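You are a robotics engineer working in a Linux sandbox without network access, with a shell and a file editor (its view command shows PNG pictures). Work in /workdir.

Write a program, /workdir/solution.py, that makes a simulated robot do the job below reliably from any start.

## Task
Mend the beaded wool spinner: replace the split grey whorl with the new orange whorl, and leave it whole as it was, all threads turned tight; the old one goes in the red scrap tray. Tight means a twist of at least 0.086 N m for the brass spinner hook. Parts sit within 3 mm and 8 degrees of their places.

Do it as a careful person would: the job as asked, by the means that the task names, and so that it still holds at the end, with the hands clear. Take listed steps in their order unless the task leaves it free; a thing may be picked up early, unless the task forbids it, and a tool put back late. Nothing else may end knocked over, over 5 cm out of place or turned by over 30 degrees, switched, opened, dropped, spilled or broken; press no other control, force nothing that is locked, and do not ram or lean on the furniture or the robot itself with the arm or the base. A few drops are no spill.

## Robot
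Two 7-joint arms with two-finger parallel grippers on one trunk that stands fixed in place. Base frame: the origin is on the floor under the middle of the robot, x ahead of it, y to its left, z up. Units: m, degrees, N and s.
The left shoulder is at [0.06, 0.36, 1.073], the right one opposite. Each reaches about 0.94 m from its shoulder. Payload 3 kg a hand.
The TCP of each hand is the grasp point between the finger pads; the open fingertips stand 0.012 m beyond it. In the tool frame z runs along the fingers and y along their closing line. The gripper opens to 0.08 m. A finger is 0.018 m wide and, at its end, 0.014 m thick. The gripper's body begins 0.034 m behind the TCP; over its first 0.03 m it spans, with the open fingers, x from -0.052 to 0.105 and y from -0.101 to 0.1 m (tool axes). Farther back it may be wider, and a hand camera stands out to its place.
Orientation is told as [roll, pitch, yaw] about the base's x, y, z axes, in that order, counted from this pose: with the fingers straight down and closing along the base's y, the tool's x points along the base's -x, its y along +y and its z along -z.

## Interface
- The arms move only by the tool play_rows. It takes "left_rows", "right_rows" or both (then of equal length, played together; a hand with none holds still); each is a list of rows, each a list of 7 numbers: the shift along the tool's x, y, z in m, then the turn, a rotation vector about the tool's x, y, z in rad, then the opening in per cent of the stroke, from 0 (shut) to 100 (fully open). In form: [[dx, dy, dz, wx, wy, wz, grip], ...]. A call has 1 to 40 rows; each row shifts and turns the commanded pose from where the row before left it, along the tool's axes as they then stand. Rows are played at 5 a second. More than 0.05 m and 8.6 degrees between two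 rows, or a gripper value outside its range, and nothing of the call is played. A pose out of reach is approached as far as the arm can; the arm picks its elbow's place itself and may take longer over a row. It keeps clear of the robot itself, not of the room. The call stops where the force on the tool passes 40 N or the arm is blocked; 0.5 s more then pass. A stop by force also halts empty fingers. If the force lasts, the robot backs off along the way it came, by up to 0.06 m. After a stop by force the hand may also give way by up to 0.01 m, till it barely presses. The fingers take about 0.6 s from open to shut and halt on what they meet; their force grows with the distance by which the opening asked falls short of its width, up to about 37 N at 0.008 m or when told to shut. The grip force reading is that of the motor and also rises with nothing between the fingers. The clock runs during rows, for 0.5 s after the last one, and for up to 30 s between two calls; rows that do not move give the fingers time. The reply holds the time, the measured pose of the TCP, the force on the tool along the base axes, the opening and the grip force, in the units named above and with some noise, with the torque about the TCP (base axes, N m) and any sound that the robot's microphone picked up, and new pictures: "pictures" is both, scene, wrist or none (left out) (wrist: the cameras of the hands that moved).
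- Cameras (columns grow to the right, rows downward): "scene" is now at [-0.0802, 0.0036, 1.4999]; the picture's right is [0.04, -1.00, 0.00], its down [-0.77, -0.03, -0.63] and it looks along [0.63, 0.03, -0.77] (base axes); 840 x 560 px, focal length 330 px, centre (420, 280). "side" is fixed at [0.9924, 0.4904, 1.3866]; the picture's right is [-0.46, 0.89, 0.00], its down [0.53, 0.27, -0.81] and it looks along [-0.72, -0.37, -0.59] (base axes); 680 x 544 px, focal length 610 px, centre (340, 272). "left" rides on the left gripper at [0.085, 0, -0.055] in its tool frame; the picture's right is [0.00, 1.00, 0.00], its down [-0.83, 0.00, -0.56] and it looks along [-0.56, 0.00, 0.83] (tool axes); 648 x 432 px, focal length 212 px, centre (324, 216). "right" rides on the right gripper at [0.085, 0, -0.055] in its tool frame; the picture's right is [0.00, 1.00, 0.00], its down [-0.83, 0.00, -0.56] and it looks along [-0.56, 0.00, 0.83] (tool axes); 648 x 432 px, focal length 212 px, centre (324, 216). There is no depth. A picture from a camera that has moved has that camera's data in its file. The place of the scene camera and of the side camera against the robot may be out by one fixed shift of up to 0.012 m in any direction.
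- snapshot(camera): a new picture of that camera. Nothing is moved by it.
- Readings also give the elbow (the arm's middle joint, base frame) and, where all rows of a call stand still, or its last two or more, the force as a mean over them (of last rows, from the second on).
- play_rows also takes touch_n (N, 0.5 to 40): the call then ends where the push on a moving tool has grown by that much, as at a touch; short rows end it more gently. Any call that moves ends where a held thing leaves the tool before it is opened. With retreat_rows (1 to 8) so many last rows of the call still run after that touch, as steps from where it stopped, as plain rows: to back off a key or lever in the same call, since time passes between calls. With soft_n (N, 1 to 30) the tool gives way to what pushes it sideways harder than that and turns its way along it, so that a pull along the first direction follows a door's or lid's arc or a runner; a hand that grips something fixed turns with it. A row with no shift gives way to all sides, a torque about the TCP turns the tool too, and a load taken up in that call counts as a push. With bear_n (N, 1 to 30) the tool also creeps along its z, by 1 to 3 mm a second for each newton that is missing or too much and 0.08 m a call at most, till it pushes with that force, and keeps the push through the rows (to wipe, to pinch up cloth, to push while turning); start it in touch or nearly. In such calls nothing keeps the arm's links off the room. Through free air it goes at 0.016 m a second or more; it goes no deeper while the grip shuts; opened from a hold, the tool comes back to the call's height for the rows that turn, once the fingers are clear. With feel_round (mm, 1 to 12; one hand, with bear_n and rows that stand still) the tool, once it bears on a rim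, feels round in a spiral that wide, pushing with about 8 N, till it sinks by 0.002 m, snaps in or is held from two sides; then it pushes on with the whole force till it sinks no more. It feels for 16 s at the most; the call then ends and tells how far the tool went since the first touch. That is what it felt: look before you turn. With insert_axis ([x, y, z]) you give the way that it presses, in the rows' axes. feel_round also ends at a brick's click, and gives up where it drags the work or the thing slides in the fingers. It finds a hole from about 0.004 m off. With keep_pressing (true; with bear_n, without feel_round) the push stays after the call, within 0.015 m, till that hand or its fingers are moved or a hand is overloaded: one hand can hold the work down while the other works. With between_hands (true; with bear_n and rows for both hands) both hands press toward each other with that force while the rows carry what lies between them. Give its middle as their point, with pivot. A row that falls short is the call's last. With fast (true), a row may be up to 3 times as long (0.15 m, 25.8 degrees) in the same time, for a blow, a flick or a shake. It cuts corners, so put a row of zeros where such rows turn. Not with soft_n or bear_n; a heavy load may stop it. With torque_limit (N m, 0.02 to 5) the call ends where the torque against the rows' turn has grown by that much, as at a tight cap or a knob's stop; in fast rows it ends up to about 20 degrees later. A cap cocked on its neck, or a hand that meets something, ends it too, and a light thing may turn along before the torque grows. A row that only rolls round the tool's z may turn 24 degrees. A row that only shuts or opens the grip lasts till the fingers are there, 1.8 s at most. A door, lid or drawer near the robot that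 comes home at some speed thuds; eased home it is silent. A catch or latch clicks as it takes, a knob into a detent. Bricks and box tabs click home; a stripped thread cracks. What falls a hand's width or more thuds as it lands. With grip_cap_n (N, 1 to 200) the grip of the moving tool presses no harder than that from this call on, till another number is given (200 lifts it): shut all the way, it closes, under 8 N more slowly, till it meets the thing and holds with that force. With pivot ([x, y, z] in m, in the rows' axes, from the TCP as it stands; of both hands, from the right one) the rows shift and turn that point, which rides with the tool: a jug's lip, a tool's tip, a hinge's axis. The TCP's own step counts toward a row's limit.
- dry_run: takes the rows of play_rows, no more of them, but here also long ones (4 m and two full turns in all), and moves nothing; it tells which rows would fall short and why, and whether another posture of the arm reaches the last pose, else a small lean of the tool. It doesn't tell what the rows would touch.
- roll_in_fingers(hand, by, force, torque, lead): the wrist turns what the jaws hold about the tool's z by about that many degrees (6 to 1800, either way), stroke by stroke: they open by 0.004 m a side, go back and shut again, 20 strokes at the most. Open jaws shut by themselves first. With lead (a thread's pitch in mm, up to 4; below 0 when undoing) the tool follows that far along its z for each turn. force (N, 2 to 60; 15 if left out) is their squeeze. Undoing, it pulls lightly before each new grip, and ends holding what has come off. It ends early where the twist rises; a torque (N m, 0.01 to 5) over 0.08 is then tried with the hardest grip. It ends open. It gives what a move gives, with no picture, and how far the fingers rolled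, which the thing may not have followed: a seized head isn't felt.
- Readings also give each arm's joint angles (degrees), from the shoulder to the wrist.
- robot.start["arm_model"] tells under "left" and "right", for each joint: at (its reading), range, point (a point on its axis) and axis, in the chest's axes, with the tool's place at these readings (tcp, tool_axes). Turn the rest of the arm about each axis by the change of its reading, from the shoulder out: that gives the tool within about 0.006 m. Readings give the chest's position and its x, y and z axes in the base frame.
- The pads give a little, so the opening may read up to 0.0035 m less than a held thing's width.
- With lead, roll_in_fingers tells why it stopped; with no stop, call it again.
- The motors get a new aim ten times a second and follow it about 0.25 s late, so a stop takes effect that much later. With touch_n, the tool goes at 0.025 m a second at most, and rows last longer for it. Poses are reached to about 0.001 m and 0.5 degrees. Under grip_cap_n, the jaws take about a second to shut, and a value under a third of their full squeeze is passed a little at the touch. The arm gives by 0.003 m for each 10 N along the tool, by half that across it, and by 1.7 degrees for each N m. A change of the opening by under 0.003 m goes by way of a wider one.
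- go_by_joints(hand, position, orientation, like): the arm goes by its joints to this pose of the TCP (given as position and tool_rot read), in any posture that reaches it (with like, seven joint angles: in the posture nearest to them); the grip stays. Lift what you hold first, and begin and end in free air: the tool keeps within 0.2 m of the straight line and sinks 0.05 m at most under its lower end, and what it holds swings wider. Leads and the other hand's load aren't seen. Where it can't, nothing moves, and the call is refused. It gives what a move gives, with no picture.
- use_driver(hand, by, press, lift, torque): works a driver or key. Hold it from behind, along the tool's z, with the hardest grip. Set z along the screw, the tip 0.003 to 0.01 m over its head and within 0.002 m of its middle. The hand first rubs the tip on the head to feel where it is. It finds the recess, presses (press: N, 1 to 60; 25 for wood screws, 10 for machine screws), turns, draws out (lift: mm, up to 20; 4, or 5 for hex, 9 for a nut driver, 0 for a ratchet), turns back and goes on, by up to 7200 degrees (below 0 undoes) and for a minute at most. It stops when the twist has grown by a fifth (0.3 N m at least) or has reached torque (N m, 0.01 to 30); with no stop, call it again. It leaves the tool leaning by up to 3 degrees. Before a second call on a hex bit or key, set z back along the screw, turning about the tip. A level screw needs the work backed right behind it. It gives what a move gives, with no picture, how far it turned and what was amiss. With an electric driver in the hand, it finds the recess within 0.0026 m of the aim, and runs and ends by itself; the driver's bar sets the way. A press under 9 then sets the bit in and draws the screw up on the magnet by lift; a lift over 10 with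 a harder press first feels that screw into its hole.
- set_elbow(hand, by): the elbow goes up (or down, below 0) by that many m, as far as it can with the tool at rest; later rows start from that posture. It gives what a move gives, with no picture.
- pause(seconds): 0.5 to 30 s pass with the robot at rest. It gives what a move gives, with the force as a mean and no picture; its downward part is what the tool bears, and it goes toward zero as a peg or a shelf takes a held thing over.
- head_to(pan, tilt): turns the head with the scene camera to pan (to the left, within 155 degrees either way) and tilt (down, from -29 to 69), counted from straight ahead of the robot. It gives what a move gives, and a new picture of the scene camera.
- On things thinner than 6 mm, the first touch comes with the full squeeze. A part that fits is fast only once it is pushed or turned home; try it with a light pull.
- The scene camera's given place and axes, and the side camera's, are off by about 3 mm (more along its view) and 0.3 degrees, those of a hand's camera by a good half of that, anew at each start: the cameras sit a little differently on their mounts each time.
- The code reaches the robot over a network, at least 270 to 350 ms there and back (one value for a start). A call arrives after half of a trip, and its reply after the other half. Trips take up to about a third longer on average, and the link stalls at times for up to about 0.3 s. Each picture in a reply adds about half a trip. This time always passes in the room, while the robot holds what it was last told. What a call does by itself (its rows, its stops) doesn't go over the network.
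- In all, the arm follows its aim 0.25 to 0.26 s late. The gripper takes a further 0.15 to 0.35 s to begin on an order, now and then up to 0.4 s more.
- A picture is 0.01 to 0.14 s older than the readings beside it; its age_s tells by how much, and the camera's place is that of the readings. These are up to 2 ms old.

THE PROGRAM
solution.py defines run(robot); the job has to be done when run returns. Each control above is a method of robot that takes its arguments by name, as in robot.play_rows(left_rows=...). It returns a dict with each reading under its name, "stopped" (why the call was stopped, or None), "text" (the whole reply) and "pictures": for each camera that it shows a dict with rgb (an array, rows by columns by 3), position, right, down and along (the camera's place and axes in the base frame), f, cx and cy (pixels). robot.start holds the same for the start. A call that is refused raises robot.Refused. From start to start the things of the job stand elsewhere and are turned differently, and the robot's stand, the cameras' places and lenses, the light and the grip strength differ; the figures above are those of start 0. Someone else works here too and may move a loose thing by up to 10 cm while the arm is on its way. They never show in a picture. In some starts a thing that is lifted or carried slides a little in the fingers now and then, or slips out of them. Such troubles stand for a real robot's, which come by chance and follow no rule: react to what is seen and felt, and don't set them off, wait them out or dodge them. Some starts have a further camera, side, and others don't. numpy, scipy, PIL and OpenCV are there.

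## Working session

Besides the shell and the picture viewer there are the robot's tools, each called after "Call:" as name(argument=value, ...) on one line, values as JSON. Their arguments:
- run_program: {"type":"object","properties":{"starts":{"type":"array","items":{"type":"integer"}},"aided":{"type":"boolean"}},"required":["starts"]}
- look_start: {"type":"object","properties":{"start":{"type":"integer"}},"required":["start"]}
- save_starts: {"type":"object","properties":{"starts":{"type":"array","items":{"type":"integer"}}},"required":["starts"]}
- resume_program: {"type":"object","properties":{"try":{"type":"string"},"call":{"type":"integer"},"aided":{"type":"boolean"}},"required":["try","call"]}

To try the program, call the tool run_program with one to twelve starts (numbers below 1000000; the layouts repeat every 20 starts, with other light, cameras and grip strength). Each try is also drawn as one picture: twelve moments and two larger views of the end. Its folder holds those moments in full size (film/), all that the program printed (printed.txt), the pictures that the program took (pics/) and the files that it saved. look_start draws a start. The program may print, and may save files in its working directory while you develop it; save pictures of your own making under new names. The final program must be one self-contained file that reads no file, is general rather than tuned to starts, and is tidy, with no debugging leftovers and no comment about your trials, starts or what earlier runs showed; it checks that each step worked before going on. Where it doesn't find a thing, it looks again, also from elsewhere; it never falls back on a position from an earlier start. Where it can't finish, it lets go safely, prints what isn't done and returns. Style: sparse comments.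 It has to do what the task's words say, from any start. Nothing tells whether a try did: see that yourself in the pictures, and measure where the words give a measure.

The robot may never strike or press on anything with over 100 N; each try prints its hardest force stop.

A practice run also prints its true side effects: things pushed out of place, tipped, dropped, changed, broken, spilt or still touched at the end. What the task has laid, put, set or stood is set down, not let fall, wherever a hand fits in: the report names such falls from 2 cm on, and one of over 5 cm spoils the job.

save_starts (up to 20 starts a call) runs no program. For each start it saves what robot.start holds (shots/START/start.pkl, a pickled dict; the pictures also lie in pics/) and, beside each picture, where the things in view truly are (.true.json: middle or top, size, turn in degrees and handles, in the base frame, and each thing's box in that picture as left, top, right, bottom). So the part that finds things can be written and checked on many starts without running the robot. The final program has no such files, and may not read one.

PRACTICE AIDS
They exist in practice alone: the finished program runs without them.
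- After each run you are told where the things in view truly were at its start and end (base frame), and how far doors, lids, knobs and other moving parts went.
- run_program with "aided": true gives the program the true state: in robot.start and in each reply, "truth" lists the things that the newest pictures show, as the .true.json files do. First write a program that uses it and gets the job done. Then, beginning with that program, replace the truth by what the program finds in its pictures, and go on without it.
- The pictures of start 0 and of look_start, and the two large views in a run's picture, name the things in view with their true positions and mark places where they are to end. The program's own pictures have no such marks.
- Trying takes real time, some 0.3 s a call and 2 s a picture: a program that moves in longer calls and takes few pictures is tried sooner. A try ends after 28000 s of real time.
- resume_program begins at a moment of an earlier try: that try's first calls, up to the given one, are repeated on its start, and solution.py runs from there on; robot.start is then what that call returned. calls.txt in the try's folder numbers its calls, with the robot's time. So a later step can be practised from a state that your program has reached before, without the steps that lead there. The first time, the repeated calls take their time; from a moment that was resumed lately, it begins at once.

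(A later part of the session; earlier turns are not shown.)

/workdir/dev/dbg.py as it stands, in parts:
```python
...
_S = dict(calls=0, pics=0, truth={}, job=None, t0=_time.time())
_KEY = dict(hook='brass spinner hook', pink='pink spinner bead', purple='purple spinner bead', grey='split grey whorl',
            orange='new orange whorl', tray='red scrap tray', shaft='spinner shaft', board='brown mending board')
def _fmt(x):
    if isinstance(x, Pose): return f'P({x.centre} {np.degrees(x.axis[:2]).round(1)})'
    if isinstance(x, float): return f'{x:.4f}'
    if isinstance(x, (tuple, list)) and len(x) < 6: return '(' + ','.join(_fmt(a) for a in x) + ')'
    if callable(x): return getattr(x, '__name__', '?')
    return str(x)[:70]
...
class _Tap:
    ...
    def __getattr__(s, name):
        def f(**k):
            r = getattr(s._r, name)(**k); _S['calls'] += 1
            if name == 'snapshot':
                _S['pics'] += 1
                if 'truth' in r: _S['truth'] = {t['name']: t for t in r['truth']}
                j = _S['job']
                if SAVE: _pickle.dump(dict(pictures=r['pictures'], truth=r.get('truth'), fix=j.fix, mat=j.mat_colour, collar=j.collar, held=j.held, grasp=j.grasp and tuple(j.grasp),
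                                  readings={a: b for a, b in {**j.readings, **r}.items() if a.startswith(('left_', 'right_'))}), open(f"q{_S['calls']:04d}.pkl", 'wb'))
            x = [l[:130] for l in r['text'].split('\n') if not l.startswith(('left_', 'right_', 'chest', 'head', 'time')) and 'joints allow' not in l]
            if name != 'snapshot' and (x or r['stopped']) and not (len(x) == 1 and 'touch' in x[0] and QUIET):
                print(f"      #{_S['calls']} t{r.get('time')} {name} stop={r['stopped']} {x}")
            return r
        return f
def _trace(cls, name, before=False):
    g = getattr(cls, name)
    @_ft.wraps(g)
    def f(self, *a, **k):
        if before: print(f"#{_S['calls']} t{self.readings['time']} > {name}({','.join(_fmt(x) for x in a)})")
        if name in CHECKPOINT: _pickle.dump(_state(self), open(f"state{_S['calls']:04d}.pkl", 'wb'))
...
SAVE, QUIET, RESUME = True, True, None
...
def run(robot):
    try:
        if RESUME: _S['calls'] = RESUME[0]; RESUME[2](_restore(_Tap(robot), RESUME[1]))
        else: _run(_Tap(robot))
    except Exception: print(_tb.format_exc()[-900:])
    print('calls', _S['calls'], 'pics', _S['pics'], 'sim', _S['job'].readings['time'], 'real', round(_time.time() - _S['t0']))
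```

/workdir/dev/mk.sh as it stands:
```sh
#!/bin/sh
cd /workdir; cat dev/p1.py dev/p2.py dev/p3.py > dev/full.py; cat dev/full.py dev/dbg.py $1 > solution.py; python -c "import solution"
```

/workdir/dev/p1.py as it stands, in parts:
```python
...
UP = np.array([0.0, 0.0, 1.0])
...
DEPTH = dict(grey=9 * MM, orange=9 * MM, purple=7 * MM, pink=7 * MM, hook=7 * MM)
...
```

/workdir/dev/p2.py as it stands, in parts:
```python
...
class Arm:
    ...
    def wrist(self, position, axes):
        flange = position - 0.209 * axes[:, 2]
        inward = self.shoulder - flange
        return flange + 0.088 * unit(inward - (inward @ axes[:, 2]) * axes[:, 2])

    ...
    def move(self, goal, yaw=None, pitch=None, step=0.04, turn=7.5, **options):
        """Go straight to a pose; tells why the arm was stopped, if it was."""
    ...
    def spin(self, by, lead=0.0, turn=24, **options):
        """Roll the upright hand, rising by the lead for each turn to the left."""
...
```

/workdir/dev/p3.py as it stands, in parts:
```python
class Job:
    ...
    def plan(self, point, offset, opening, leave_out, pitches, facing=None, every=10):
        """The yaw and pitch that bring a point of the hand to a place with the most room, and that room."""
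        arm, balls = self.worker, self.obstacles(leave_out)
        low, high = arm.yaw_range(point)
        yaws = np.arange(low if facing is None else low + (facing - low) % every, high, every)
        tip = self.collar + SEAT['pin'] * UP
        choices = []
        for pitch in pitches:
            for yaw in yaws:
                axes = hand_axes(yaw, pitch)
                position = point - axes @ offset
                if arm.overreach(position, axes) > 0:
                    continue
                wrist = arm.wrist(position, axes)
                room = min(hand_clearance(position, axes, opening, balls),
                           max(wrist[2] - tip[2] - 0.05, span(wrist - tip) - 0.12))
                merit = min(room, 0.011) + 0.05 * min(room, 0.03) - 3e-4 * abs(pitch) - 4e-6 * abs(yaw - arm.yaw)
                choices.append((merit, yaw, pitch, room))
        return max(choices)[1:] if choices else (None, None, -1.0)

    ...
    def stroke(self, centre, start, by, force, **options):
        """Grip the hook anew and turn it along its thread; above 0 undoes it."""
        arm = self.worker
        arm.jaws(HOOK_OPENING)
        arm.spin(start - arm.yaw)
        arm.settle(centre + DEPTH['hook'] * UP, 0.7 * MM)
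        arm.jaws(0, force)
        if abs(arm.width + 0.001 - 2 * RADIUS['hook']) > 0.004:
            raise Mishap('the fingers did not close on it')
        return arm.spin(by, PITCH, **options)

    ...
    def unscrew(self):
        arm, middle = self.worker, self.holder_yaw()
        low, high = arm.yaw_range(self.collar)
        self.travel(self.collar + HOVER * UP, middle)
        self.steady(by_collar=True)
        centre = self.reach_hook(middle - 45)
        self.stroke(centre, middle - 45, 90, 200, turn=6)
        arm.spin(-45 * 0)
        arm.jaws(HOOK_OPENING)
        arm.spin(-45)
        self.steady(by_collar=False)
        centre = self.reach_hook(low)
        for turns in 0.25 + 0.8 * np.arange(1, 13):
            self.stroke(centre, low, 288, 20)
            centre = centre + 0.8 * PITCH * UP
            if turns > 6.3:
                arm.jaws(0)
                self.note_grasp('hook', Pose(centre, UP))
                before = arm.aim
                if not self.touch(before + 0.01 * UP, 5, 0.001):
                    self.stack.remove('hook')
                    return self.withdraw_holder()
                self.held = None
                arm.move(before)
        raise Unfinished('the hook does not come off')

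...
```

Call:
run_program(starts=[0], aided=true)

```text
start 0: the program ran to its end; ended at 847 s after 464 calls; force stops 0; side effects: none; picture: runs/017_start0/film.png
truly, at the start (base frame, m): new orange whorl middle [0.488, 0.153, 0.755], turned 140.0 degrees; purple spinner bead middle [0.532, 0.112, 0.884], turned -135.0 degrees; pink spinner bead middle [0.532, 0.112, 0.898], turned -135.0 degrees; brass spinner hook middle [0.532, 0.112, 0.92], turned -135.0 degrees; split grey whorl middle [0.532, 0.112, 0.87], turned -135.0 degrees; red scrap tray inside top [0.625, 0.163, 0.752], turned -135.0 degrees; spinner shaft middle [0.532, 0.112, 0.83], turned -135.0 degrees; brown mending board middle [0.535, 0.115, 0.766], turned -135.0 degrees
truly, at the end (base frame, m): new orange whorl middle [0.533, 0.113, 0.87], turned -157.0 degrees; purple spinner bead middle [0.534, 0.114, 0.884], turned -66.0 degrees; pink spinner bead middle [0.534, 0.114, 0.898], turned -134.0 degrees; brass spinner hook middle [0.534, 0.114, 0.92], turned -178.0 degrees; split grey whorl middle [0.625, 0.164, 0.759], turned -147.0 degrees; red scrap tray inside top [0.626, 0.162, 0.752], turned -135.0 degrees; spinner shaft middle [0.533, 0.112, 0.83], turned -74.0 degrees; brown mending board middle [0.536, 0.114, 0.766], turned -135.0 degrees; red scrap tray middle [0.626, 0.162, 0.759], turned -135.0 degrees; yellow beaded t-shirt middle [0.813, 0.379, 0.762], its own corners (two of the hem, then the upper outer ends) [[0.741, 0.386, 0.756], [0.765, 0.407, 0.741], [0.795, 0.356, 0.741], [0.848, 0.49, 0.741]], the middle of its top edge [0.848, 0.366, 0.744], 23% lying open
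([0.5335 0.1109 0.9119],0.0050) -> 0.0009 off [ 0.4 -0.2 -0.9] F [-0.9, -1.0, -0.4]
  #365 stroke([0.5326 0.1101 0.9181],74.3562,-288) -> None yaw -213.6 p [0.5327 0.1088 0.9253] w 0.0175 F [-1.5, 0.0, 0.4] M [-0.11, 0.05, 0.01]
  #370 stroke([0.5326 0.1101 0.9173],74.3562,-288) -> None yaw -213.6 p [0.5329 0.1094 0.924 ] w 0.0175 F [0.1, 0.3, 2.8] M [-0.14, 0.11, 0.0]
  #375 stroke([0.5326 0.1101 0.9165],74.3562,-288) -> None yaw -213.6 p [0.5314 0.1103 0.9229] w 0.0173 F [0.1, -1.4, 2.5] M [-0.11, 0.03, 0.01]
  #381 sight(hook,74.3562) -> P([0.5338 0.1105 0.915 ] [ 0. -0.]) [hook [0.533, 0.11, 0.923] y43.0 t0]
  #388 stroke([0.5338 0.1105 0.915 ],74.3562,-288) -> None yaw -213.6 p [0.5341 0.1113 0.9221] w 0.0173 F [-1.8, -1.0, -0.2] M [-0.03, 0.03, 0.02]
  #393 stroke([0.5338 0.1105 0.9142],74.3562,-288) -> None yaw -213.6 p [0.5341 0.11   0.9208] w 0.0173 F [-0.5, -0.3, 2.9] M [0.0, 0.01, 0.0]
  #399 stroke([0.5338 0.1105 0.9134],74.3562,-288) -> None yaw -213.6 p [0.5334 0.1095 0.9202] w 0.017 F [-1.8, 1.2, 1.0] M [0.0, 0.03, -0.05]
  #405 sight(hook,74.3562) -> P([0.534  0.1103 0.9127] [-0. -0.]) [hook [0.533, 0.109, 0.92] y-100.0 t1]
  #412 stroke([0.534  0.1103 0.9127],74.3562,-288) -> None yaw -213.6 p [0.5336 0.1095 0.9178] w 0.017 F [-1.0, 1.0, 1.6] M [-0.02, 0.05, 0.04]
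  #418 stroke([0.534  0.1103 0.912 ],74.3562,-288) -> None yaw -213.6 p [0.5339 0.1105 0.919 ] w 0.0172 F [-2.4, 0.4, 0.9] M [-0.04, 0.07, 0.05]
  #427 stroke([0.534  0.1103 0.912 ],74.3562,-288) -> None yaw -213.6 p [0.5328 0.1106 0.9181] w 0.0172 F [-0.7, 0.5, 3.9] M [0.01, 0.06, 0.04]
  #433 sight(hook,74.3562) -> P([0.5339 0.1106 0.9122] [-0.  0.]) [hook [0.533, 0.11, 0.92] y-175.0 t0]
  #440 sight(hook) -> P([0.534  0.1106 0.9122] [-0. -0.]) [hook [0.533, 0.11, 0.92] y-175.0 t0]
#440 t805.3 > tighten()
  #446 steady() -> None p [0.5325 0.1106 0.8508] w 0.0189 F [0.2, -0.3, -0.2]
  #451 sight(hook,-52.0169) -> P([0.5334 0.1123 0.9121] [0. 0.]) [hook [0.533, 0.112, 0.92] y-175.0 t0]
      #458 t835.6 play_rows stop=stopped in row 3 (left hand): the torque grew by the amount asked; the commanded pose is now the measured one ['stopped in row 3 (left hand): the torque grew by the amount asked; the commanded pose is now the measured one']
  #458 stroke([0.5334 0.1123 0.9121],-52.0169,-90) -> stopped in row 3 (left hand): the torque grew by the amount asked; the yaw -56.2 p [0.5332 0.1131 0.9187] w 0.017 F [0.3, 0.1, 0.1] M [-0.04, 0.02, -0.05]
calls 464 pics 83 sim 847.0 real 930
```

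```bash
cd /workdir; cut -c1-230 runs/017_start0/printed.txt | head -130
```

```text
  #16 calibrate() -> None [0.5323 0.1122 0.863 ] fix [-0.6064  0.7794  2.7905 -1.1248  0.669   1.3402] mat [79.7266 62.4756 42.4375]
  #21 survey(None,[0. 0. 0.]) -> None {'orange': [0.489, 0.154]} tray ([0.626  0.1635 0.759 ],45) spots 347
#21 t30.4 > unscrew()
  #29 steady() -> None p [0.5323 0.11   0.8505] w 0.0187 F [0.1, -0.4, 0.6]
  #34 sight(hook,-142.0070) -> P([0.534  0.1159 0.9122] [0.  0.1]) [hook [0.534, 0.116, 0.92] y-137.0 t2]
  #41 stroke([0.534  0.1159 0.9122],-142.0070,90) -> None yaw -52.0 p [0.5337 0.1142 0.9193] w 0.0166 F [-4.4, 1.4, 1.4] M [-0.08, 0.14, 0.0]
  #47 steady() -> None p [0.533  0.1128 0.8308] w 0.0076 F [-1.3, -0.7, 0.4]
  #53 sight(hook,-219.6799) -> P([0.5345 0.1159 0.9125] [0.  0.1]) [hook [0.534, 0.116, 0.92] y-47.0 t2]
  #61 stroke([0.5345 0.1159 0.9125],-219.6799,288) -> None yaw 68.3 p [0.5338 0.1154 0.9204] w 0.0169 F [0.0, -0.2, -0.4] M [-0.01, 0.0, 0.03]
  #66 stroke([0.5345 0.1159 0.9133],-219.6799,288) -> None yaw 68.3 p [0.5348 0.1153 0.9208] w 0.0173 F [-2.8, 0.2, 0.9] M [0.0, 0.08, 0.0]
  #71 stroke([0.5345 0.1159 0.9141],-219.6799,288) -> None yaw 68.3 p [0.5347 0.1154 0.9226] w 0.0169 F [-1.3, 0.8, -0.7] M [0.06, 0.04, -0.01]
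  #75 stroke([0.5345 0.1159 0.9149],-219.6799,288) -> None yaw 68.3 p [0.5349 0.1158 0.9238] w 0.0173 F [-2.4, -1.1, -2.4] M [-0.01, 0.07, 0.0]
  #81 stroke([0.5345 0.1159 0.9157],-219.6799,288) -> None yaw 68.3 p [0.5344 0.1158 0.923 ] w 0.017 F [-2.6, -1.3, 2.1] M [0.02, 0.08, 0.02]
  #86 stroke([0.5345 0.1159 0.9165],-219.6799,288) -> None yaw 68.3 p [0.5343 0.1158 0.9254] w 0.0173 F [-3.3, -0.7, -1.9] M [0.04, 0.04, -0.02]
  #91 stroke([0.5345 0.1159 0.9173],-219.6799,288) -> None yaw 68.3 p [0.5339 0.1171 0.9251] w 0.0174 F [-1.1, -2.5, 0.8] M [0.0, 0.03, -0.01]
  #99 stroke([0.5345 0.1159 0.9181],-219.6799,288) -> None yaw 68.3 p [0.534  0.1153 0.9267] w 0.017 F [-0.9, -1.7, 0.9] M [-0.01, 0.04, 0.0]
  #101 note_grasp(hook,P([0.5345 0.1159 0.9189] [0. 0.])) -> None [hook [0.534, 0.116, 0.927] y95.0 t1] grasp [-2.3954 -0.      7.6116] lp 0.0 w 0.0165
#106 t196.3 > bring(hook,park,is_off)
#106 t196.3 > park()
      #113 t213.8 play_rows stop=stopped in row 14 (left hand): the force on the tool changed by as much as was asked; the commanded pose now lies on the row's line, as far along as the tool got ["stopped in row 14 (left hand): th
  #120 survey(None,[0. 0. 0.]) -> None {'orange': [0.49, 0.156], 'hook': [0.493, 0.013]} tray ([0.6252 0.1633 0.759 ],45) spots 330
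#120 t223.0 > bring(pink,park,is_off)
  #124 sight(pink) -> P([0.5344 0.1155 0.8985] [ 0. -0.]) [pink [0.534, 0.115, 0.898] y-138.0 t2]
#124 t230.5 > draw_off(pink,P([0.5344 0.1155 0.8985] [ 0. -0.]))
  #134 note_grasp(pink,P([0.5344 0.1155 0.8985] [ 0. -0.])) -> None [pink [0.535, 0.115, 0.898] y-137.0 t2] grasp [-0.8466 -0.      7.8389] lp 0.1 w 0.0171
#135 t246.1 > park()
      #142 t264.0 play_rows stop=stopped in row 12 (left hand): the force on the tool changed by as much as was asked; the commanded pose now lies on the row's line, as far along as the tool got ["stopped in row 12 (left hand): th
  #149 survey(None,[0. 0. 0.]) -> None {'orange': [0.488, 0.154], 'pink': [0.433, 0.076], 'hook': [0.493, 0.013]} tray ([0.6245 0.1643 0.759 ],45) spots 187
#149 t273.1 > bring(purple,park,is_off)
  #153 sight(purple) -> P([0.535  0.1151 0.884 ] [-0. -0.]) [purple [0.534, 0.115, 0.884] y-138.0 t2]
#153 t280.4 > draw_off(purple,P([0.535  0.1151 0.884 ] [-0. -0.]))
  #159 note_grasp(purple,P([0.535  0.1151 0.884 ] [-0. -0.])) -> None [purple [0.534, 0.115, 0.884] y-138.0 t2] grasp [-0.2143  0.      6.7178] lp -0.1 w 0.0174
#160 t293.4 > park()
      #168 t311.8 play_rows stop=stopped in row 12 (left hand): the force on the tool changed by as much as was asked; the commanded pose now lies on the row's line, as far along as the tool got ["stopped in row 12 (left hand): th
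  #175 survey(None,[0. 0. 0.]) -> None {'orange': [0.488, 0.151], 'purple': [0.458, 0.018], 'pink': [0.433, 0.074], 'hook': [0.493, 0.01]} tray ([0.6238 0.1626 0.759 ],45) spots 258
#175 t321.4 > bring(grey,scrap,is_scrapped)
  #179 sight(grey) -> P([0.5322 0.1095 0.8704] [ 0.  -0.1]) [grey [0.532, 0.109, 0.87] y-138.0 t0]
#179 t328.8 > draw_off(grey,P([0.5322 0.1095 0.8704] [ 0.  -0.1]))
  #185 note_grasp(grey,P([0.5322 0.1095 0.8704] [ 0.  -0.1])) -> None [grey [0.532, 0.109, 0.87] y-138.0 t0] grasp [-0.3836  0.      8.4305] lp -0.0 w 0.0522
#186 t344.5 > scrap()
      #194 t359.0 play_rows stop=stopped in row 8 (left hand): the force on the tool changed by as much as was asked; the commanded pose now lies on the row's line, as far along as the tool got ["stopped in row 8 (left hand): the 
  #201 survey(None,[0. 0. 0.]) -> None {'grey': [0.635, 0.163], 'orange': [0.488, 0.154], 'purple': [0.458, 0.018], 'pink': [0.433, 0.073], 'hook': [0.494, 0.01]} tray ([0.6254 0.1612 0.759 ],45) spots 273
#201 t368.5 > bring(orange,thread_on,is_seated)
  #205 survey(None,[0. 0. 0.]) -> None {'grey': [0.634, 0.162], 'orange': [0.487, 0.151], 'purple': [0.458, 0.018], 'pink': [0.433, 0.073], 'hook': [0.494, 0.01]} tray ([0.6239 0.1618 0.759 ],45) spots 265
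#205 t373.2 > pick_up(orange,P([0.4873 0.1507 0.755 ] [0. 0.]))
  #216 note_grasp(orange,P([0.4882 0.1506 0.7559] [-1.9  0.1])) -> None [orange [0.488, 0.151, 0.755] y140.0 t0] grasp [0.0305 0.     9.0345] lp -10.1 w 0.0528
#217 t394.4 > thread_on()
  #222 sight(pin,0.3636,-10.0900) -> P([0.532  0.1095 0.9119] [0. 0.]) [shaft [0.532, 0.109, 0.83] y-139.0 t0]
  #229 peck([0.532  0.1095 0.9119],0.0070) -> 0.0074 off [-0.3  0.8 -7.4] F [0.2, -0.5, -0.4]
      #231 t421.9 play_rows stop=stopped in row 4 (left hand): the force on the tool changed by as much as was asked; the commanded pose now lies on the row's line, as far along as the tool got ["stopped in row 4 (left hand): the 
  #237 sight(orange) -> P([0.5326 0.1098 0.8705] [ 0.1 -0.1]) [orange [0.532, 0.109, 0.87] y139.0 t0]
#237 t431.7 > bring(purple,thread_on,is_seated)
  #241 survey(None,[0. 0. 0.]) -> None {'grey': [0.401, -0.067], 'purple': [0.459, 0.018], 'pink': [0.433, 0.074], 'hook': [0.494, 0.011]} tray ([0.6241 0.161  0.759 ],45) spots 270
#241 t436.1 > pick_up(purple,P([0.4585 0.0177 0.755 ] [0. 0.]))
  #256 note_grasp(purple,P([0.4585 0.0177 0.7555] [0. 0.])) -> None [purple [0.458, 0.016, 0.755] y-132.0 t0] grasp [0.4453 0.     7.598 ] lp 0.1 w 0.0175
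#257 t462.9 > thread_on()
  #262 sight(pin,10.3562,0.0957) -> P([0.5332 0.1107 0.9122] [0. 0.]) [shaft [0.532, 0.111, 0.83] y-139.0 t0]
  #269 peck([0.5332 0.1107 0.9122],0.0070) -> 0.0069 off [ 0.5  0.4 -6.9] F [1.0, -0.4, -0.5]
      #271 t489.6 play_rows stop=stopped in row 4 (left hand): the force on the tool changed by as much as was asked; the commanded pose now lies on the row's line, as far along as the tool got ["stopped in row 4 (left hand): the 
  #277 sight(purple) -> P([0.5326 0.1117 0.8843] [-0.  0.]) [purple [0.532, 0.111, 0.884] y-129.0 t0]
#277 t499.1 > bring(pink,thread_on,is_seated)
  #281 survey(None,[0. 0. 0.]) -> None {'grey': [0.637, 0.164], 'pink': [0.433, 0.076], 'hook': [0.494, 0.012]} tray ([0.624  0.1627 0.759 ],45) spots 290
#281 t503.6 > pick_up(pink,P([0.4328 0.0757 0.755 ] [0. 0.]))
  #296 note_grasp(pink,P([0.4334 0.0754 0.7553] [ 0. -0.])) -> None [pink [0.433, 0.075, 0.755] y164.0 t0] grasp [-0.3135  0.      6.2709] lp -0.0 w 0.0173
#297 t528.3 > thread_on()
  #302 sight(pin,0.3562,-0.0016) -> P([0.5334 0.1102 0.9121] [-0.  0.]) [shaft [0.532, 0.111, 0.83] y-139.0 t0]
  #307 peck([0.5334 0.1102 0.9121],0.0070) -> 0.0071 off [ 0.1  0.1 -7.1] F [0.9, -1.0, 0.5]
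      #309 t552.0 play_rows stop=stopped in row 4 (left hand): the force on the tool changed by as much as was asked; the commanded pose now lies on the row's line, as far along as the tool got ["stopped in row 4 (left hand): the 
  #315 sight(pink) -> P([0.5335 0.111  0.8983] [0. 0.]) [pink [0.533, 0.11, 0.898] y164.0 t0]
#315 t562.0 > bring(hook,screw_on,is_seated)
  #319 survey(None,[0. 0. 0.]) -> None {'grey': [0.638, 0.163], 'hook': [0.493, 0.013]} tray ([0.6246 0.1633 0.759 ],45) spots 348
#319 t566.4 > pick_up(hook,P([0.4929 0.0125 0.755 ] [0. 0.]))
  #331 note_grasp(hook,P([0.4936 0.0124 0.7551] [0. 0.])) -> None [hook [0.493, 0.012, 0.763] y86.0 t0] grasp [-0.682   0.      6.8105] lp -5.7 w 0.0165
#332 t588.5 > screw_on()
  #344 steady() -> None p [0.5329 0.1128 0.8284] w 0.0077 F [0.6, -0.2, 0.4]
  #348 sight(pin,74.3562,-5.7103) -> P([0.5335 0.1109 0.9119] [-0.  0.]) [shaft [0.533, 0.111, 0.83] y-139.0 t0]
      #351 t625.3 play_rows stop=stopped in row 7 (left hand): the force on the tool changed by as much as was asked; the commanded pose now lies on the row's line, as far along as the tool got ["stopped in row 7 (left hand): the 
  #351 peck([0.5307 0.1117 0.9119],0.0040) -> -0.0005 off [0.2 1.  0.5] F [-0.3, -0.6, 1.0]
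      #359 t635.4 play_rows stop=stopped in row 8 (left hand): the force on the tool changed by as much as was asked; the commanded pose now lies on the row's line, as far along as the tool got ["stopped in row 8 (left hand): the 
  #359 peck([0.5335 0.1109 0.9119],0.0050) -> 0.0009 off [ 0.4 -0.2 -0.9] F [-0.9, -1.0, -0.4]
  #365 stroke([0.5326 0.1101 0.9181],74.3562,-288) -> None yaw -213.6 p [0.5327 0.1088 0.9253] w 0.0175 F [-1.5, 0.0, 0.4] M [-0.11, 0.05, 0.01]
  #370 stroke([0.5326 0.1101 0.9173],74.3562,-288) -> None yaw -213.6 p [0.5329 0.1094 0.924 ] w 0.0175 F [0.1, 0.3, 2.8] M [-0.14, 0.11, 0.0]
  #375 stroke([0.5326 0.1101 0.9165],74.3562,-288) -> None yaw -213.6 p [0.5314 0.1103 0.9229] w 0.0173 F [0.1, -1.4, 2.5] M [-0.11, 0.03, 0.01]
  #381 sight(hook,74.3562) -> P([0.5338 0.1105 0.915 ] [ 0. -0.]) [hook [0.533, 0.11, 0.923] y43.0 t0]
  #388 stroke([0.5338 0.1105 0.915 ],74.3562,-288) -> None yaw -213.6 p [0.5341 0.1113 0.9221] w 0.0173 F [-1.8, -1.0, -0.2] M [-0.03, 0.03, 0.02]
  #393 stroke([0.5338 0.1105 0.9142],74.3562,-288) -> None yaw -213.6 p [0.5341 0.11   0.9208] w 0.0173 F [-0.5, -0.3, 2.9] M [0.0, 0.01, 0.0]
  #399 stroke([0.5338 0.1105 0.9134],74.3562,-288) -> None yaw -213.6 p [0.5334 0.1095 0.9202] w 0.017 F [-1.8, 1.2, 1.0] M [0.0, 0.03, -0.05]
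  #405 sight(hook,74.3562) -> P([0.534  0.1103 0.9127] [-0. -0.]) [hook [0.533, 0.109, 0.92] y-100.0 t1]
  #412 stroke([0.534  0.1103 0.9127],74.3562,-288) -> None yaw -213.6 p [0.5336 0.1095 0.9178] w 0.017 F [-1.0, 1.0, 1.6] M [-0.02, 0.05, 0.04]
  #418 stroke([0.534  0.1103 0.912 ],74.3562,-288) -> None yaw -213.6 p [0.5339 0.1105 0.919 ] w 0.0172 F [-2.4, 0.4, 0.9] M [-0.04, 0.07, 0.05]
  #427 stroke([0.534  0.1103 0.912 ],74.3562,-288) -> None yaw -213.6 p [0.5328 0.1106 0.9181] w 0.0172 F [-0.7, 0.5, 3.9] M [0.01, 0.06, 0.04]
  #433 sight(hook,74.3562) -> P([0.5339 0.1106 0.9122] [-0.  0.]) [hook [0.533, 0.11, 0.92] y-175.0 t0]
  #440 sight(hook) -> P([0.534  0.1106 0.9122] [-0. -0.]) [hook [0.533, 0.11, 0.92] y-175.0 t0]
#440 t805.3 > tighten()
  #446 steady() -> None p [0.5325 0.1106 0.8508] w 0.0189 F [0.2, -0.3, -0.2]
  #451 sight(hook,-52.0169) -> P([0.5334 0.1123 0.9121] [0. 0.]) [hook [0.533, 0.112, 0.92] y-175.0 t0]
      #458 t835.6 play_rows stop=stopped in row 3 (left hand): the torque grew by the amount asked; the commanded pose is now the measured one ['stopped in row 3 (left hand): the torque grew by the amount asked; the commanded pose
  #458 stroke([0.5334 0.1123 0.9121],-52.0169,-90) -> stopped in row 3 (left hand): the torque grew by the amount asked; the yaw -56.2 p [0.5332 0.1131 0.9187] w 0.017 F [0.3, 0.1, 0.1] M [-0.04, 0.02, -0.05]
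calls 464 pics 83 sim 847.0 real 930
```

View /workdir/runs/017_start0/film.png

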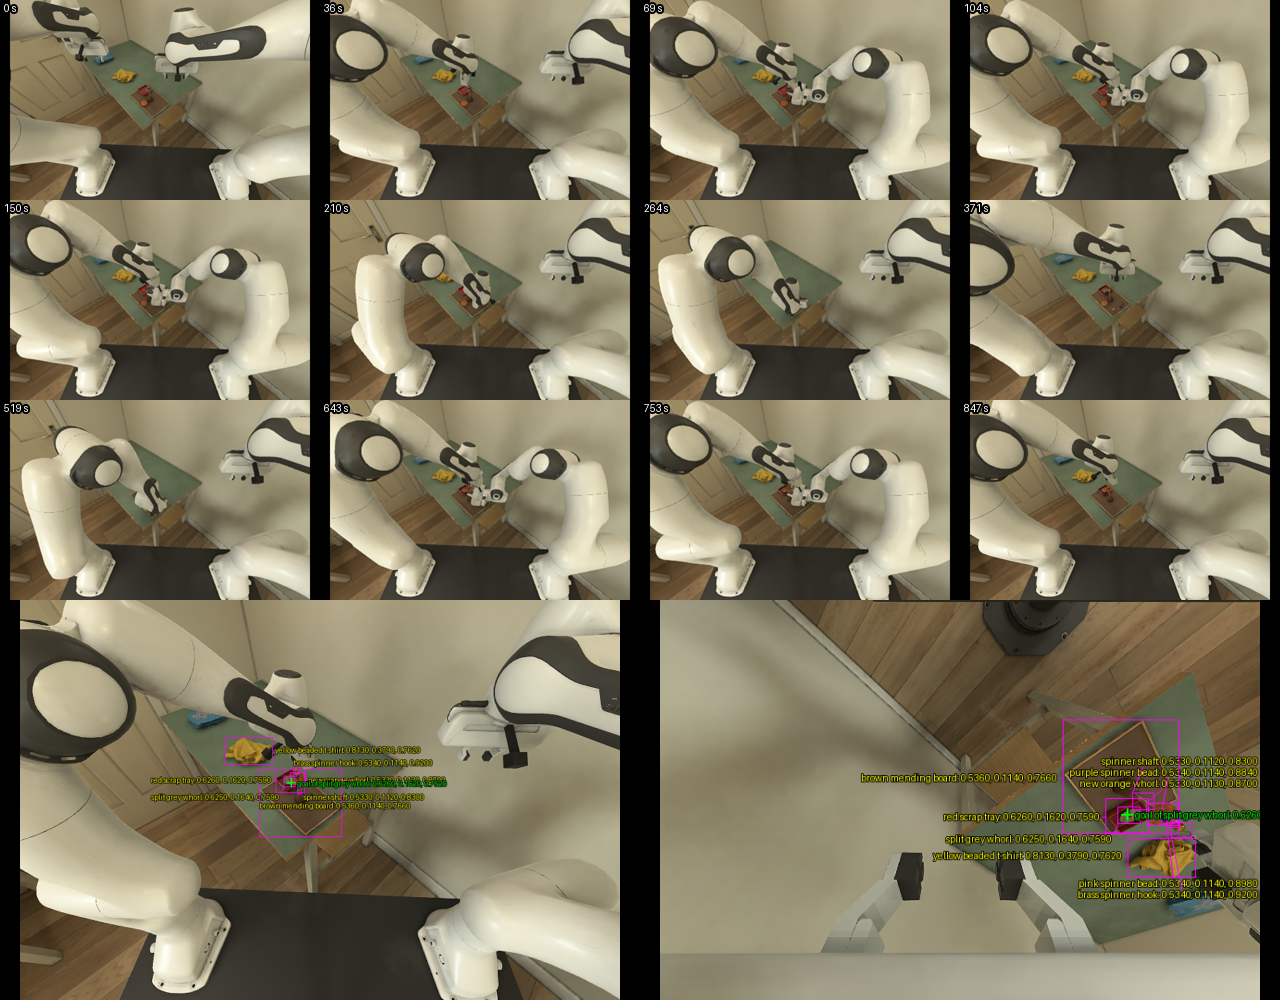

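```bash
cd /workdir; python - <<'E'
s=open('dev/p3.py').read()
s=s.replace("max(wrist[2] - tip[2] - 0.05, span","max(wrist[2] - tip[2] - 0.048, span")
s=s.replace("        arm.spin(-45 * 0)\n","")
s=s.replace("""        arm.spin(start - arm.yaw)
""","""        if abs(arm.pitch) > 0.3:
            arm.move(centre + DEPTH['hook'] * UP, pitch=0)
        arm.spin(start - arm.yaw)
""")
open('dev/p3.py','w').write(s)
s=open('dev/dbg.py').read()
s=s.replace("""                if 'truth' in r: _S['truth'] = {t['name']: t for t in r['truth']}
                j = _S['job']
""","""                j = _S['job']
                if 'truth' in r:
                    new = {t['name']: t for t in r['truth']}
                    for n, full in _KEY.items():
                        if full in new:
                            old = _S.setdefault('seen', {}).get(n); c = np.array(new[full]['centre']); _S['seen'][n] = c
                            if n == j.held:
                                w = j.worker; loc = (c - w.position) @ w.axes - (0.008 * j.grasp.axis if n == 'hook' else 0) - j.grasp.centre
                                if np.abs(loc).max() > 0.0014 or new[full]['tilt'] > 2: print(f"  !! #{_S['calls']} in hand {n} off {(loc*1e3).round(1)} tilt {new[full]['tilt']} pitch {w.pitch:.0f} w {w.width}")
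                                _S['seen'][n] = None
                            elif old is not None and np.linalg.norm(c - old) > 0.006: print(f"  !! #{_S['calls']} {n} moved {old} -> {c} tilt {new[full]['tilt']}")
                    _S['truth'] = new
""")
s=s.replace("""if name != 'snapshot' and (x or r['stopped']) and not (len(x) == 1 and 'touch' in x[0] and QUIET):
                print(f"      #{_S['calls']} t{r.get('time')} {name} stop={r['stopped']} {x}")""","""if name != 'snapshot' and x and not (len(x) == 1 and ('as much as was asked' in x[0] or 'amount asked' in x[0]) and QUIET):
                print(f"  !! #{_S['calls']} t{r.get('time')} {name} {x}")""")
s=s.replace("    if isinstance(x, float)","    if isinstance(x, str): return x[:18]\n    if isinstance(x, float)")
s=s.replace("    print('calls',","    print(' ' * 1500 + '\\ncalls',")
open('dev/dbg.py','w').write(s)
E
dev/mk.sh
```

```text
(no output)
```

Call:
run_program(starts=[21,22,27,32], aided=true)

```text
start 21: the program ran to its end; ended at 831 s after 452 calls; force stops 0; side effects: none; picture: runs/018_start21/film.png
truly, at the start (base frame, m): new orange whorl middle [0.591, -0.062, 0.756], turned -66.0 degrees; purple spinner bead middle [0.567, 0.006, 0.884], turned -135.0 degrees; pink spinner bead middle [0.567, 0.006, 0.898], turned -135.0 degrees; brass spinner hook middle [0.567, 0.006, 0.92], turned -135.0 degrees; split grey whorl middle [0.567, 0.006, 0.87], turned -135.0 degrees; red scrap tray inside top [0.66, 0.057, 0.752], turned -135.0 degrees; spinner shaft middle [0.567, 0.006, 0.83], turned -135.0 degrees; brown mending board middle [0.571, 0.009, 0.766], turned -135.0 degrees
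truly, at the end (base frame, m): new orange whorl middle [0.566, 0.005, 0.87], turned -65.0 degrees; purple spinner bead middle [0.566, 0.004, 0.884], turned 163.0 degrees; pink spinner bead middle [0.565, 0.004, 0.898], turned 165.0 degrees; brass spinner hook middle [0.565, 0.004, 0.92], turned 102.0 degrees; split grey whorl middle [0.657, 0.057, 0.759], turned -63.0 degrees; red scrap tray inside top [0.66, 0.057, 0.752], turned -135.0 degrees; spinner shaft middle [0.566, 0.006, 0.83], turned -135.0 degrees; brown mending board middle [0.571, 0.01, 0.766], turned -135.0 degrees; red scrap tray middle [0.66, 0.057, 0.759], turned -135.0 degrees; yellow beaded t-shirt middle [0.848, 0.273, 0.762], its own corners (two of the hem, then the upper outer ends) [[0.776, 0.28, 0.756], [0.801, 0.301, 0.741], [0.83, 0.25, 0.741], [0.883, 0.384, 0.741]], the middle of its top edge [0.884, 0.26, 0.744], 23% lying open
> None yaw -221.0 p [0.5642 0.0049 0.9183] w 0.0171 F [1.0, 0.8, 3.5] M [0.07, -0.01, 0.02]
  #411 sight(hook,66.9673) -> P([0.5643 0.0052 0.9118] [-0. -0.]) [hook [0.565, 0.005, 0.92] y-93.0 t1]
  #418 sight(hook) -> P([0.5643 0.0053 0.9121] [-0.  0.]) [hook [0.565, 0.006, 0.92] y-93.0 t1]
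#418 t760.5 > tighten()
  #424 steady() -> None p [0.5659 0.0034 0.851 ] w 0.0186 F [-0.4, -0.8, -0.1]
  #429 sight(hook,-61.2037) -> P([0.5649 0.0039 0.9124] [0. 0.]) [hook [0.566, 0.004, 0.92] y-93.0 t1]
  #436 stroke([0.5649 0.0039 0.9124],-61.2037,-90) -> None yaw -151.2 p [0.5644 0.0037 0.9183] w 0.0167 F [2.1, -0.6, 2.6] M [0.05, 0.04, -0.01]
  #442 stroke([0.5649 0.0039 0.9124],-61.2037,-90) -> stopped in row 31  yaw -132.0 p [0.5653 0.0045 0.9192] w 0.0165 F [0.1, 0.9, 0.3] M [-0.01, -0.02, -0.07]
  #446 stroke([0.5649 0.0039 0.9124],-61.2037,-90) -> stopped in row 3 ( yaw -65.5 p [0.5653 0.0038 0.9188] w 0.0166 F [-0.5, 0.2, -0.7] M [-0.03, 0.0, -0.09]
                                                                                                                                                                                                                                                                                                                                                                                                                                                                                                                                                                                                                                                                                                                                                                                                                                                                                                                                                                                                                                                                                                                                                                                                                                                                                                                                                                                                                                                                                                                                                            
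calls 452 pics 85 sim 830.8 real 855

start 22: the program ran to its end; ended at 827 s after 428 calls; force stops 0; side effects: none; picture: runs/018_start22/film.png
truly, at the start (base frame, m): new orange whorl middle [0.455, -0.037, 0.755], turned -79.0 degrees; purple spinner bead middle [0.532, 0.041, 0.884], turned -135.0 degrees; pink spinner bead middle [0.532, 0.041, 0.898], turned -135.0 degrees; brass spinner hook middle [0.532, 0.041, 0.92], turned -135.0 degrees; split grey whorl middle [0.532, 0.041, 0.87], turned -135.0 degrees; red scrap tray inside top [0.625, 0.092, 0.752], turned -135.0 degrees; spinner shaft middle [0.532, 0.041, 0.83], turned -135.0 degrees; yellow beaded t-shirt middle [0.813, 0.308, 0.762], its own corners (two of the hem, then the upper outer ends) [[0.741, 0.315, 0.756], [0.765, 0.336, 0.741], [0.795, 0.285, 0.741], [0.848, 0.419, 0.741]], the middle of its top edge [0.848, 0.295, 0.744], 23% lying open; brown mending board middle [0.535, 0.045, 0.766], turned -135.0 degrees; red scrap tray middle [0.625, 0.092, 0.759], turned -135.0 degrees
truly, at the end (base frame, m): new orange whorl middle [0.53, 0.041, 0.87], turned -80.0 degrees; purple spinner bead middle [0.53, 0.041, 0.884], turned -9.0 degrees; pink spinner bead middle [0.53, 0.041, 0.898], turned 120.0 degrees; brass spinner hook middle [0.53, 0.041, 0.92], turned 112.0 degrees; split grey whorl middle [0.623, 0.091, 0.759], turned 179.0 degrees; red scrap tray inside top [0.624, 0.091, 0.752], turned -135.0 degrees; spinner shaft middle [0.53, 0.04, 0.83], turned -132.0 degrees; brown mending board middle [0.534, 0.044, 0.766], turned -135.0 degrees; red scrap tray middle [0.624, 0.091, 0.759], turned -135.0 degrees; yellow beaded t-shirt middle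 [0.813, 0.308, 0.762], its own corners (two of the hem, then the upper outer ends) [[0.741, 0.315, 0.756], [0.765, 0.336, 0.741], [0.795, 0.285, 0.741], [0.848, 0.419, 0.741]], the middle of its top edge [0.848, 0.295, 0.744], 23% lying open
88) -> None yaw -220.0 p [0.5298 0.0398 0.9199] w 0.0174 F [0.4, 0.2, 2.3] M [0.03, 0.0, 0.0]
  #387 sight(hook,67.9564) -> P([0.5301 0.0408 0.9125] [-0.  0.]) [hook [0.53, 0.04, 0.92] y-84.0 t0]
  #394 sight(hook) -> P([0.5299 0.0407 0.9128] [-0.  0.]) [hook [0.53, 0.04, 0.92] y-84.0 t0]
#394 t753.3 > tighten()
  #399 steady() -> None p [0.5298 0.0401 0.851 ] w 0.0188 F [-0.6, -0.2, 1.3]
  #404 sight(hook,-56.4868) -> P([0.5292 0.0408 0.9123] [-0.   0.1]) [hook [0.529, 0.04, 0.92] y-84.0 t0]
  #411 stroke([0.5292 0.0408 0.9123],-56.4868,-90) -> None yaw -146.5 p [0.5301 0.0406 0.9192] w 0.0163 F [1.0, -0.3, -0.9] M [-0.08, -0.02, 0.0]
  #415 stroke([0.5292 0.0408 0.9123],-56.4868,-90) -> stopped in row 31  yaw -127.9 p [0.5302 0.0407 0.9194] w 0.0166 F [0.2, 0.5, -0.1] M [0.02, 0.02, -0.09]
  #422 stroke([0.5292 0.0408 0.9123],-56.4868,-90) -> stopped in row 3 ( yaw -58.5 p [0.529  0.0406 0.9193] w 0.0169 F [0.2, -0.9, -0.6] M [0.0, -0.02, -0.01]
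                                                                                                                                                                                                                                                                                                                                                                                                                                                                                                                                                                                                                                                                                                                                                                                                                                                                                                                                                                                                                                                                                                                                                                                                                                                                                                                                                                                                                                                                                                                                                            
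calls 428 pics 81 sim 827.1 real 869

start 27: the program ran to its end; ended at 924 s after 518 calls; force stops 0; side effects: none; picture: runs/018_start27/film.png
truly, at the start (base frame, m): new orange whorl middle [0.602, -0.012, 0.755], turned 56.0 degrees; purple spinner bead middle [0.673, -0.03, 0.884], turned -135.0 degrees; pink spinner bead middle [0.673, -0.03, 0.898], turned -135.0 degrees; brass spinner hook middle [0.673, -0.03, 0.92], turned -135.0 degrees; split grey whorl middle [0.673, -0.03, 0.87], turned -135.0 degrees; red scrap tray inside top [0.767, 0.021, 0.752], turned -135.0 degrees; spinner shaft middle [0.673, -0.03, 0.83], turned -135.0 degrees; brown mending board middle [0.677, -0.026, 0.766], turned -135.0 degrees
truly, at the end (base frame, m): new orange whorl middle [0.673, -0.032, 0.87], turned -173.0 degrees; purple spinner bead middle [0.673, -0.032, 0.884], turned -120.0 degrees; pink spinner bead middle [0.673, -0.032, 0.898], turned -10.0 degrees; brass spinner hook middle [0.673, -0.032, 0.92], turned -139.0 degrees; split grey whorl middle [0.765, 0.019, 0.759], turned -72.0 degrees; red scrap tray inside top [0.767, 0.02, 0.752], turned -135.0 degrees; spinner shaft middle [0.673, -0.032, 0.83], turned -8.0 degrees; brown mending board middle [0.676, -0.029, 0.766], turned -135.0 degrees; red scrap tray middle [0.767, 0.02, 0.759], turned -135.0 degrees; yellow beaded t-shirt middle [0.954, 0.237, 0.762], its own corners (two of the hem, then the upper outer ends) [[0.882, 0.245, 0.756], [0.907, 0.265, 0.741], [0.936, 0.215, 0.741], [0.989, 0.348, 0.741]], the middle of its top edge [0.99, 0.224, 0.744], 23% lying open
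 0.6728 -0.034   0.9186] w 0.017 F [-1.1, 0.0, -0.6] M [0.09, 0.0, 0.05]
  #477 stroke([ 0.6727 -0.0334  0.9122],69.5000,-288) -> None yaw -218.5 p [ 0.6724 -0.0327  0.9182] w 0.0173 F [0.1, -0.4, 2.0] M [0.02, 0.01, -0.03]
  #482 stroke([ 0.6727 -0.0334  0.9122],69.5000,-288) -> None yaw -218.5 p [ 0.6732 -0.0334  0.9185] w 0.0174 F [-2.0, 0.0, 1.2] M [-0.05, -0.04, 0.05]
  #488 sight(hook,69.5000) -> P([ 0.6727 -0.0334  0.9123] [-0. -0.]) [hook [0.672, -0.033, 0.92] y-136.0 t0]
  #495 sight(hook) -> P([ 0.673  -0.0334  0.9121] [-0.  0.]) [hook [0.672, -0.033, 0.92] y-136.0 t0]
#495 t885.0 > tighten()
  #500 steady() -> None p [ 0.6725 -0.0323  0.8507] w 0.0183 F [0.1, 0.0, 0.3]
  #505 sight(hook,-68.7391) -> P([ 0.6731 -0.0316  0.9123] [0. 0.]) [hook [0.672, -0.032, 0.92] y-136.0 t0]
  #512 stroke([ 0.6731 -0.0316  0.9123],-68.7391,-90) -> stopped in row 3 ( yaw -72.2 p [ 0.673  -0.0322  0.9196] w 0.0166 F [-0.6, 0.4, 0.3] M [0.02, 0.01, -0.02]
                                                                                                                                                                                                                                                                                                                                                                                                                                                                                                                                                                                                                                                                                                                                                                                                                                                                                                                                                                                                                                                                                                                                                                                                                                                                                                                                                                                                                                                                                               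                                                             
calls 518 pics 85 sim 923.9 real 1057

start 32: the program ran to its end; ended at 327 s after 174 calls; force stops 0; side effects: sp split is still touched; picture: runs/018_start32/film.png
truly, at the start (base frame, m): new orange whorl middle [0.525, -0.099, 0.755], turned 40.0 degrees; purple spinner bead middle [0.638, -0.065, 0.884], turned -135.0 degrees; pink spinner bead middle [0.638, -0.065, 0.898], turned -135.0 degrees; brass spinner hook middle [0.638, -0.065, 0.92], turned -135.0 degrees; split grey whorl middle [0.638, -0.065, 0.87], turned -135.0 degrees; red scrap tray inside top [0.611, -0.146, 0.752], turned -139.0 degrees; spinner shaft middle [0.638, -0.065, 0.83], turned -135.0 degrees; red scrap tray middle [0.611, -0.146, 0.759], turned -139.0 degrees; brown mending board middle [0.641, -0.062, 0.766], turned -135.0 degrees
truly, at the end (base frame, m): new orange whorl middle [0.525, -0.1, 0.755], turned 40.0 degrees; purple spinner bead middle [0.72, 0.016, 0.755], turned -145.0 degrees; pink spinner bead middle [0.679, 0.041, 0.755], turned 83.0 degrees; brass spinner hook middle [0.737, -0.021, 0.763], turned 94.0 degrees; split grey whorl middle [0.639, -0.066, 0.925], turned -136.0 degrees; red scrap tray inside top [0.611, -0.146, 0.752], turned -139.0 degrees; spinner shaft middle [0.638, -0.066, 0.83], turned -136.0 degrees; brown mending board middle [0.641, -0.062, 0.766], turned -135.0 degrees; red scrap tray middle [0.611, -0.146, 0.759], turned -139.0 degrees; yellow beaded t-shirt middle [0.919, 0.202, 0.762], its own corners (two of the hem, then the upper outer ends) [[0.847, 0.209, 0.756], [0.871, 0.23, 0.741], [0.901, 0.179, 0.741], [0.954, 0.313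, 0.741]], the middle of its top edge [0.955, 0.189, 0.744], 23% lying open
o room for the hand at the tray; trying again
#174 t326.8 > scrap()
split grey whorl: there is no room for the hand at the tray; trying again
#174 t326.8 > scrap()
split grey whorl: there is no room for the hand at the tray; trying again
#174 t326.8 > scrap()
split grey whorl: there is no room for the hand at the tray; trying again
Traceback (most recent call last):
  File "solution.py", line 1028, in run
    else: _run(_Tap(robot))
          ~~~~^^^^^^^^^^^^^
  File "solution.py", line 946, in run
    Job(robot).mend()
    ~~~~~~~~~~~~~~~^^
  File "solution.py", line 938, in mend
    self.bring('grey', self.scrap, self.is_scrapped)
    ~~~~~~~~~~^^^^^^^^^^^^^^^^^^^^^^^^^^^^^^^^^^^^^^
  File "solution.py", line 996, in f
    r = g(self, *a, **k); w = self.worker
  File "solution.py", line 791, in bring
    raise Unfinished(f'the {TITLE[name]} could not be put in its place')
<run_path>.Unfinished: the split grey whorl could not be put in its place

                                                                                                                                                                                                                                                                                                                                                                                                                                                                                                                                                                                                                                                                                                                                                                                                                                                                                                                                                                                                                                                                                                                                                                                                                                                                                                                                                                                                                  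                                                                                                                                          
calls 174 pics 32 sim 326.8 real 345
```

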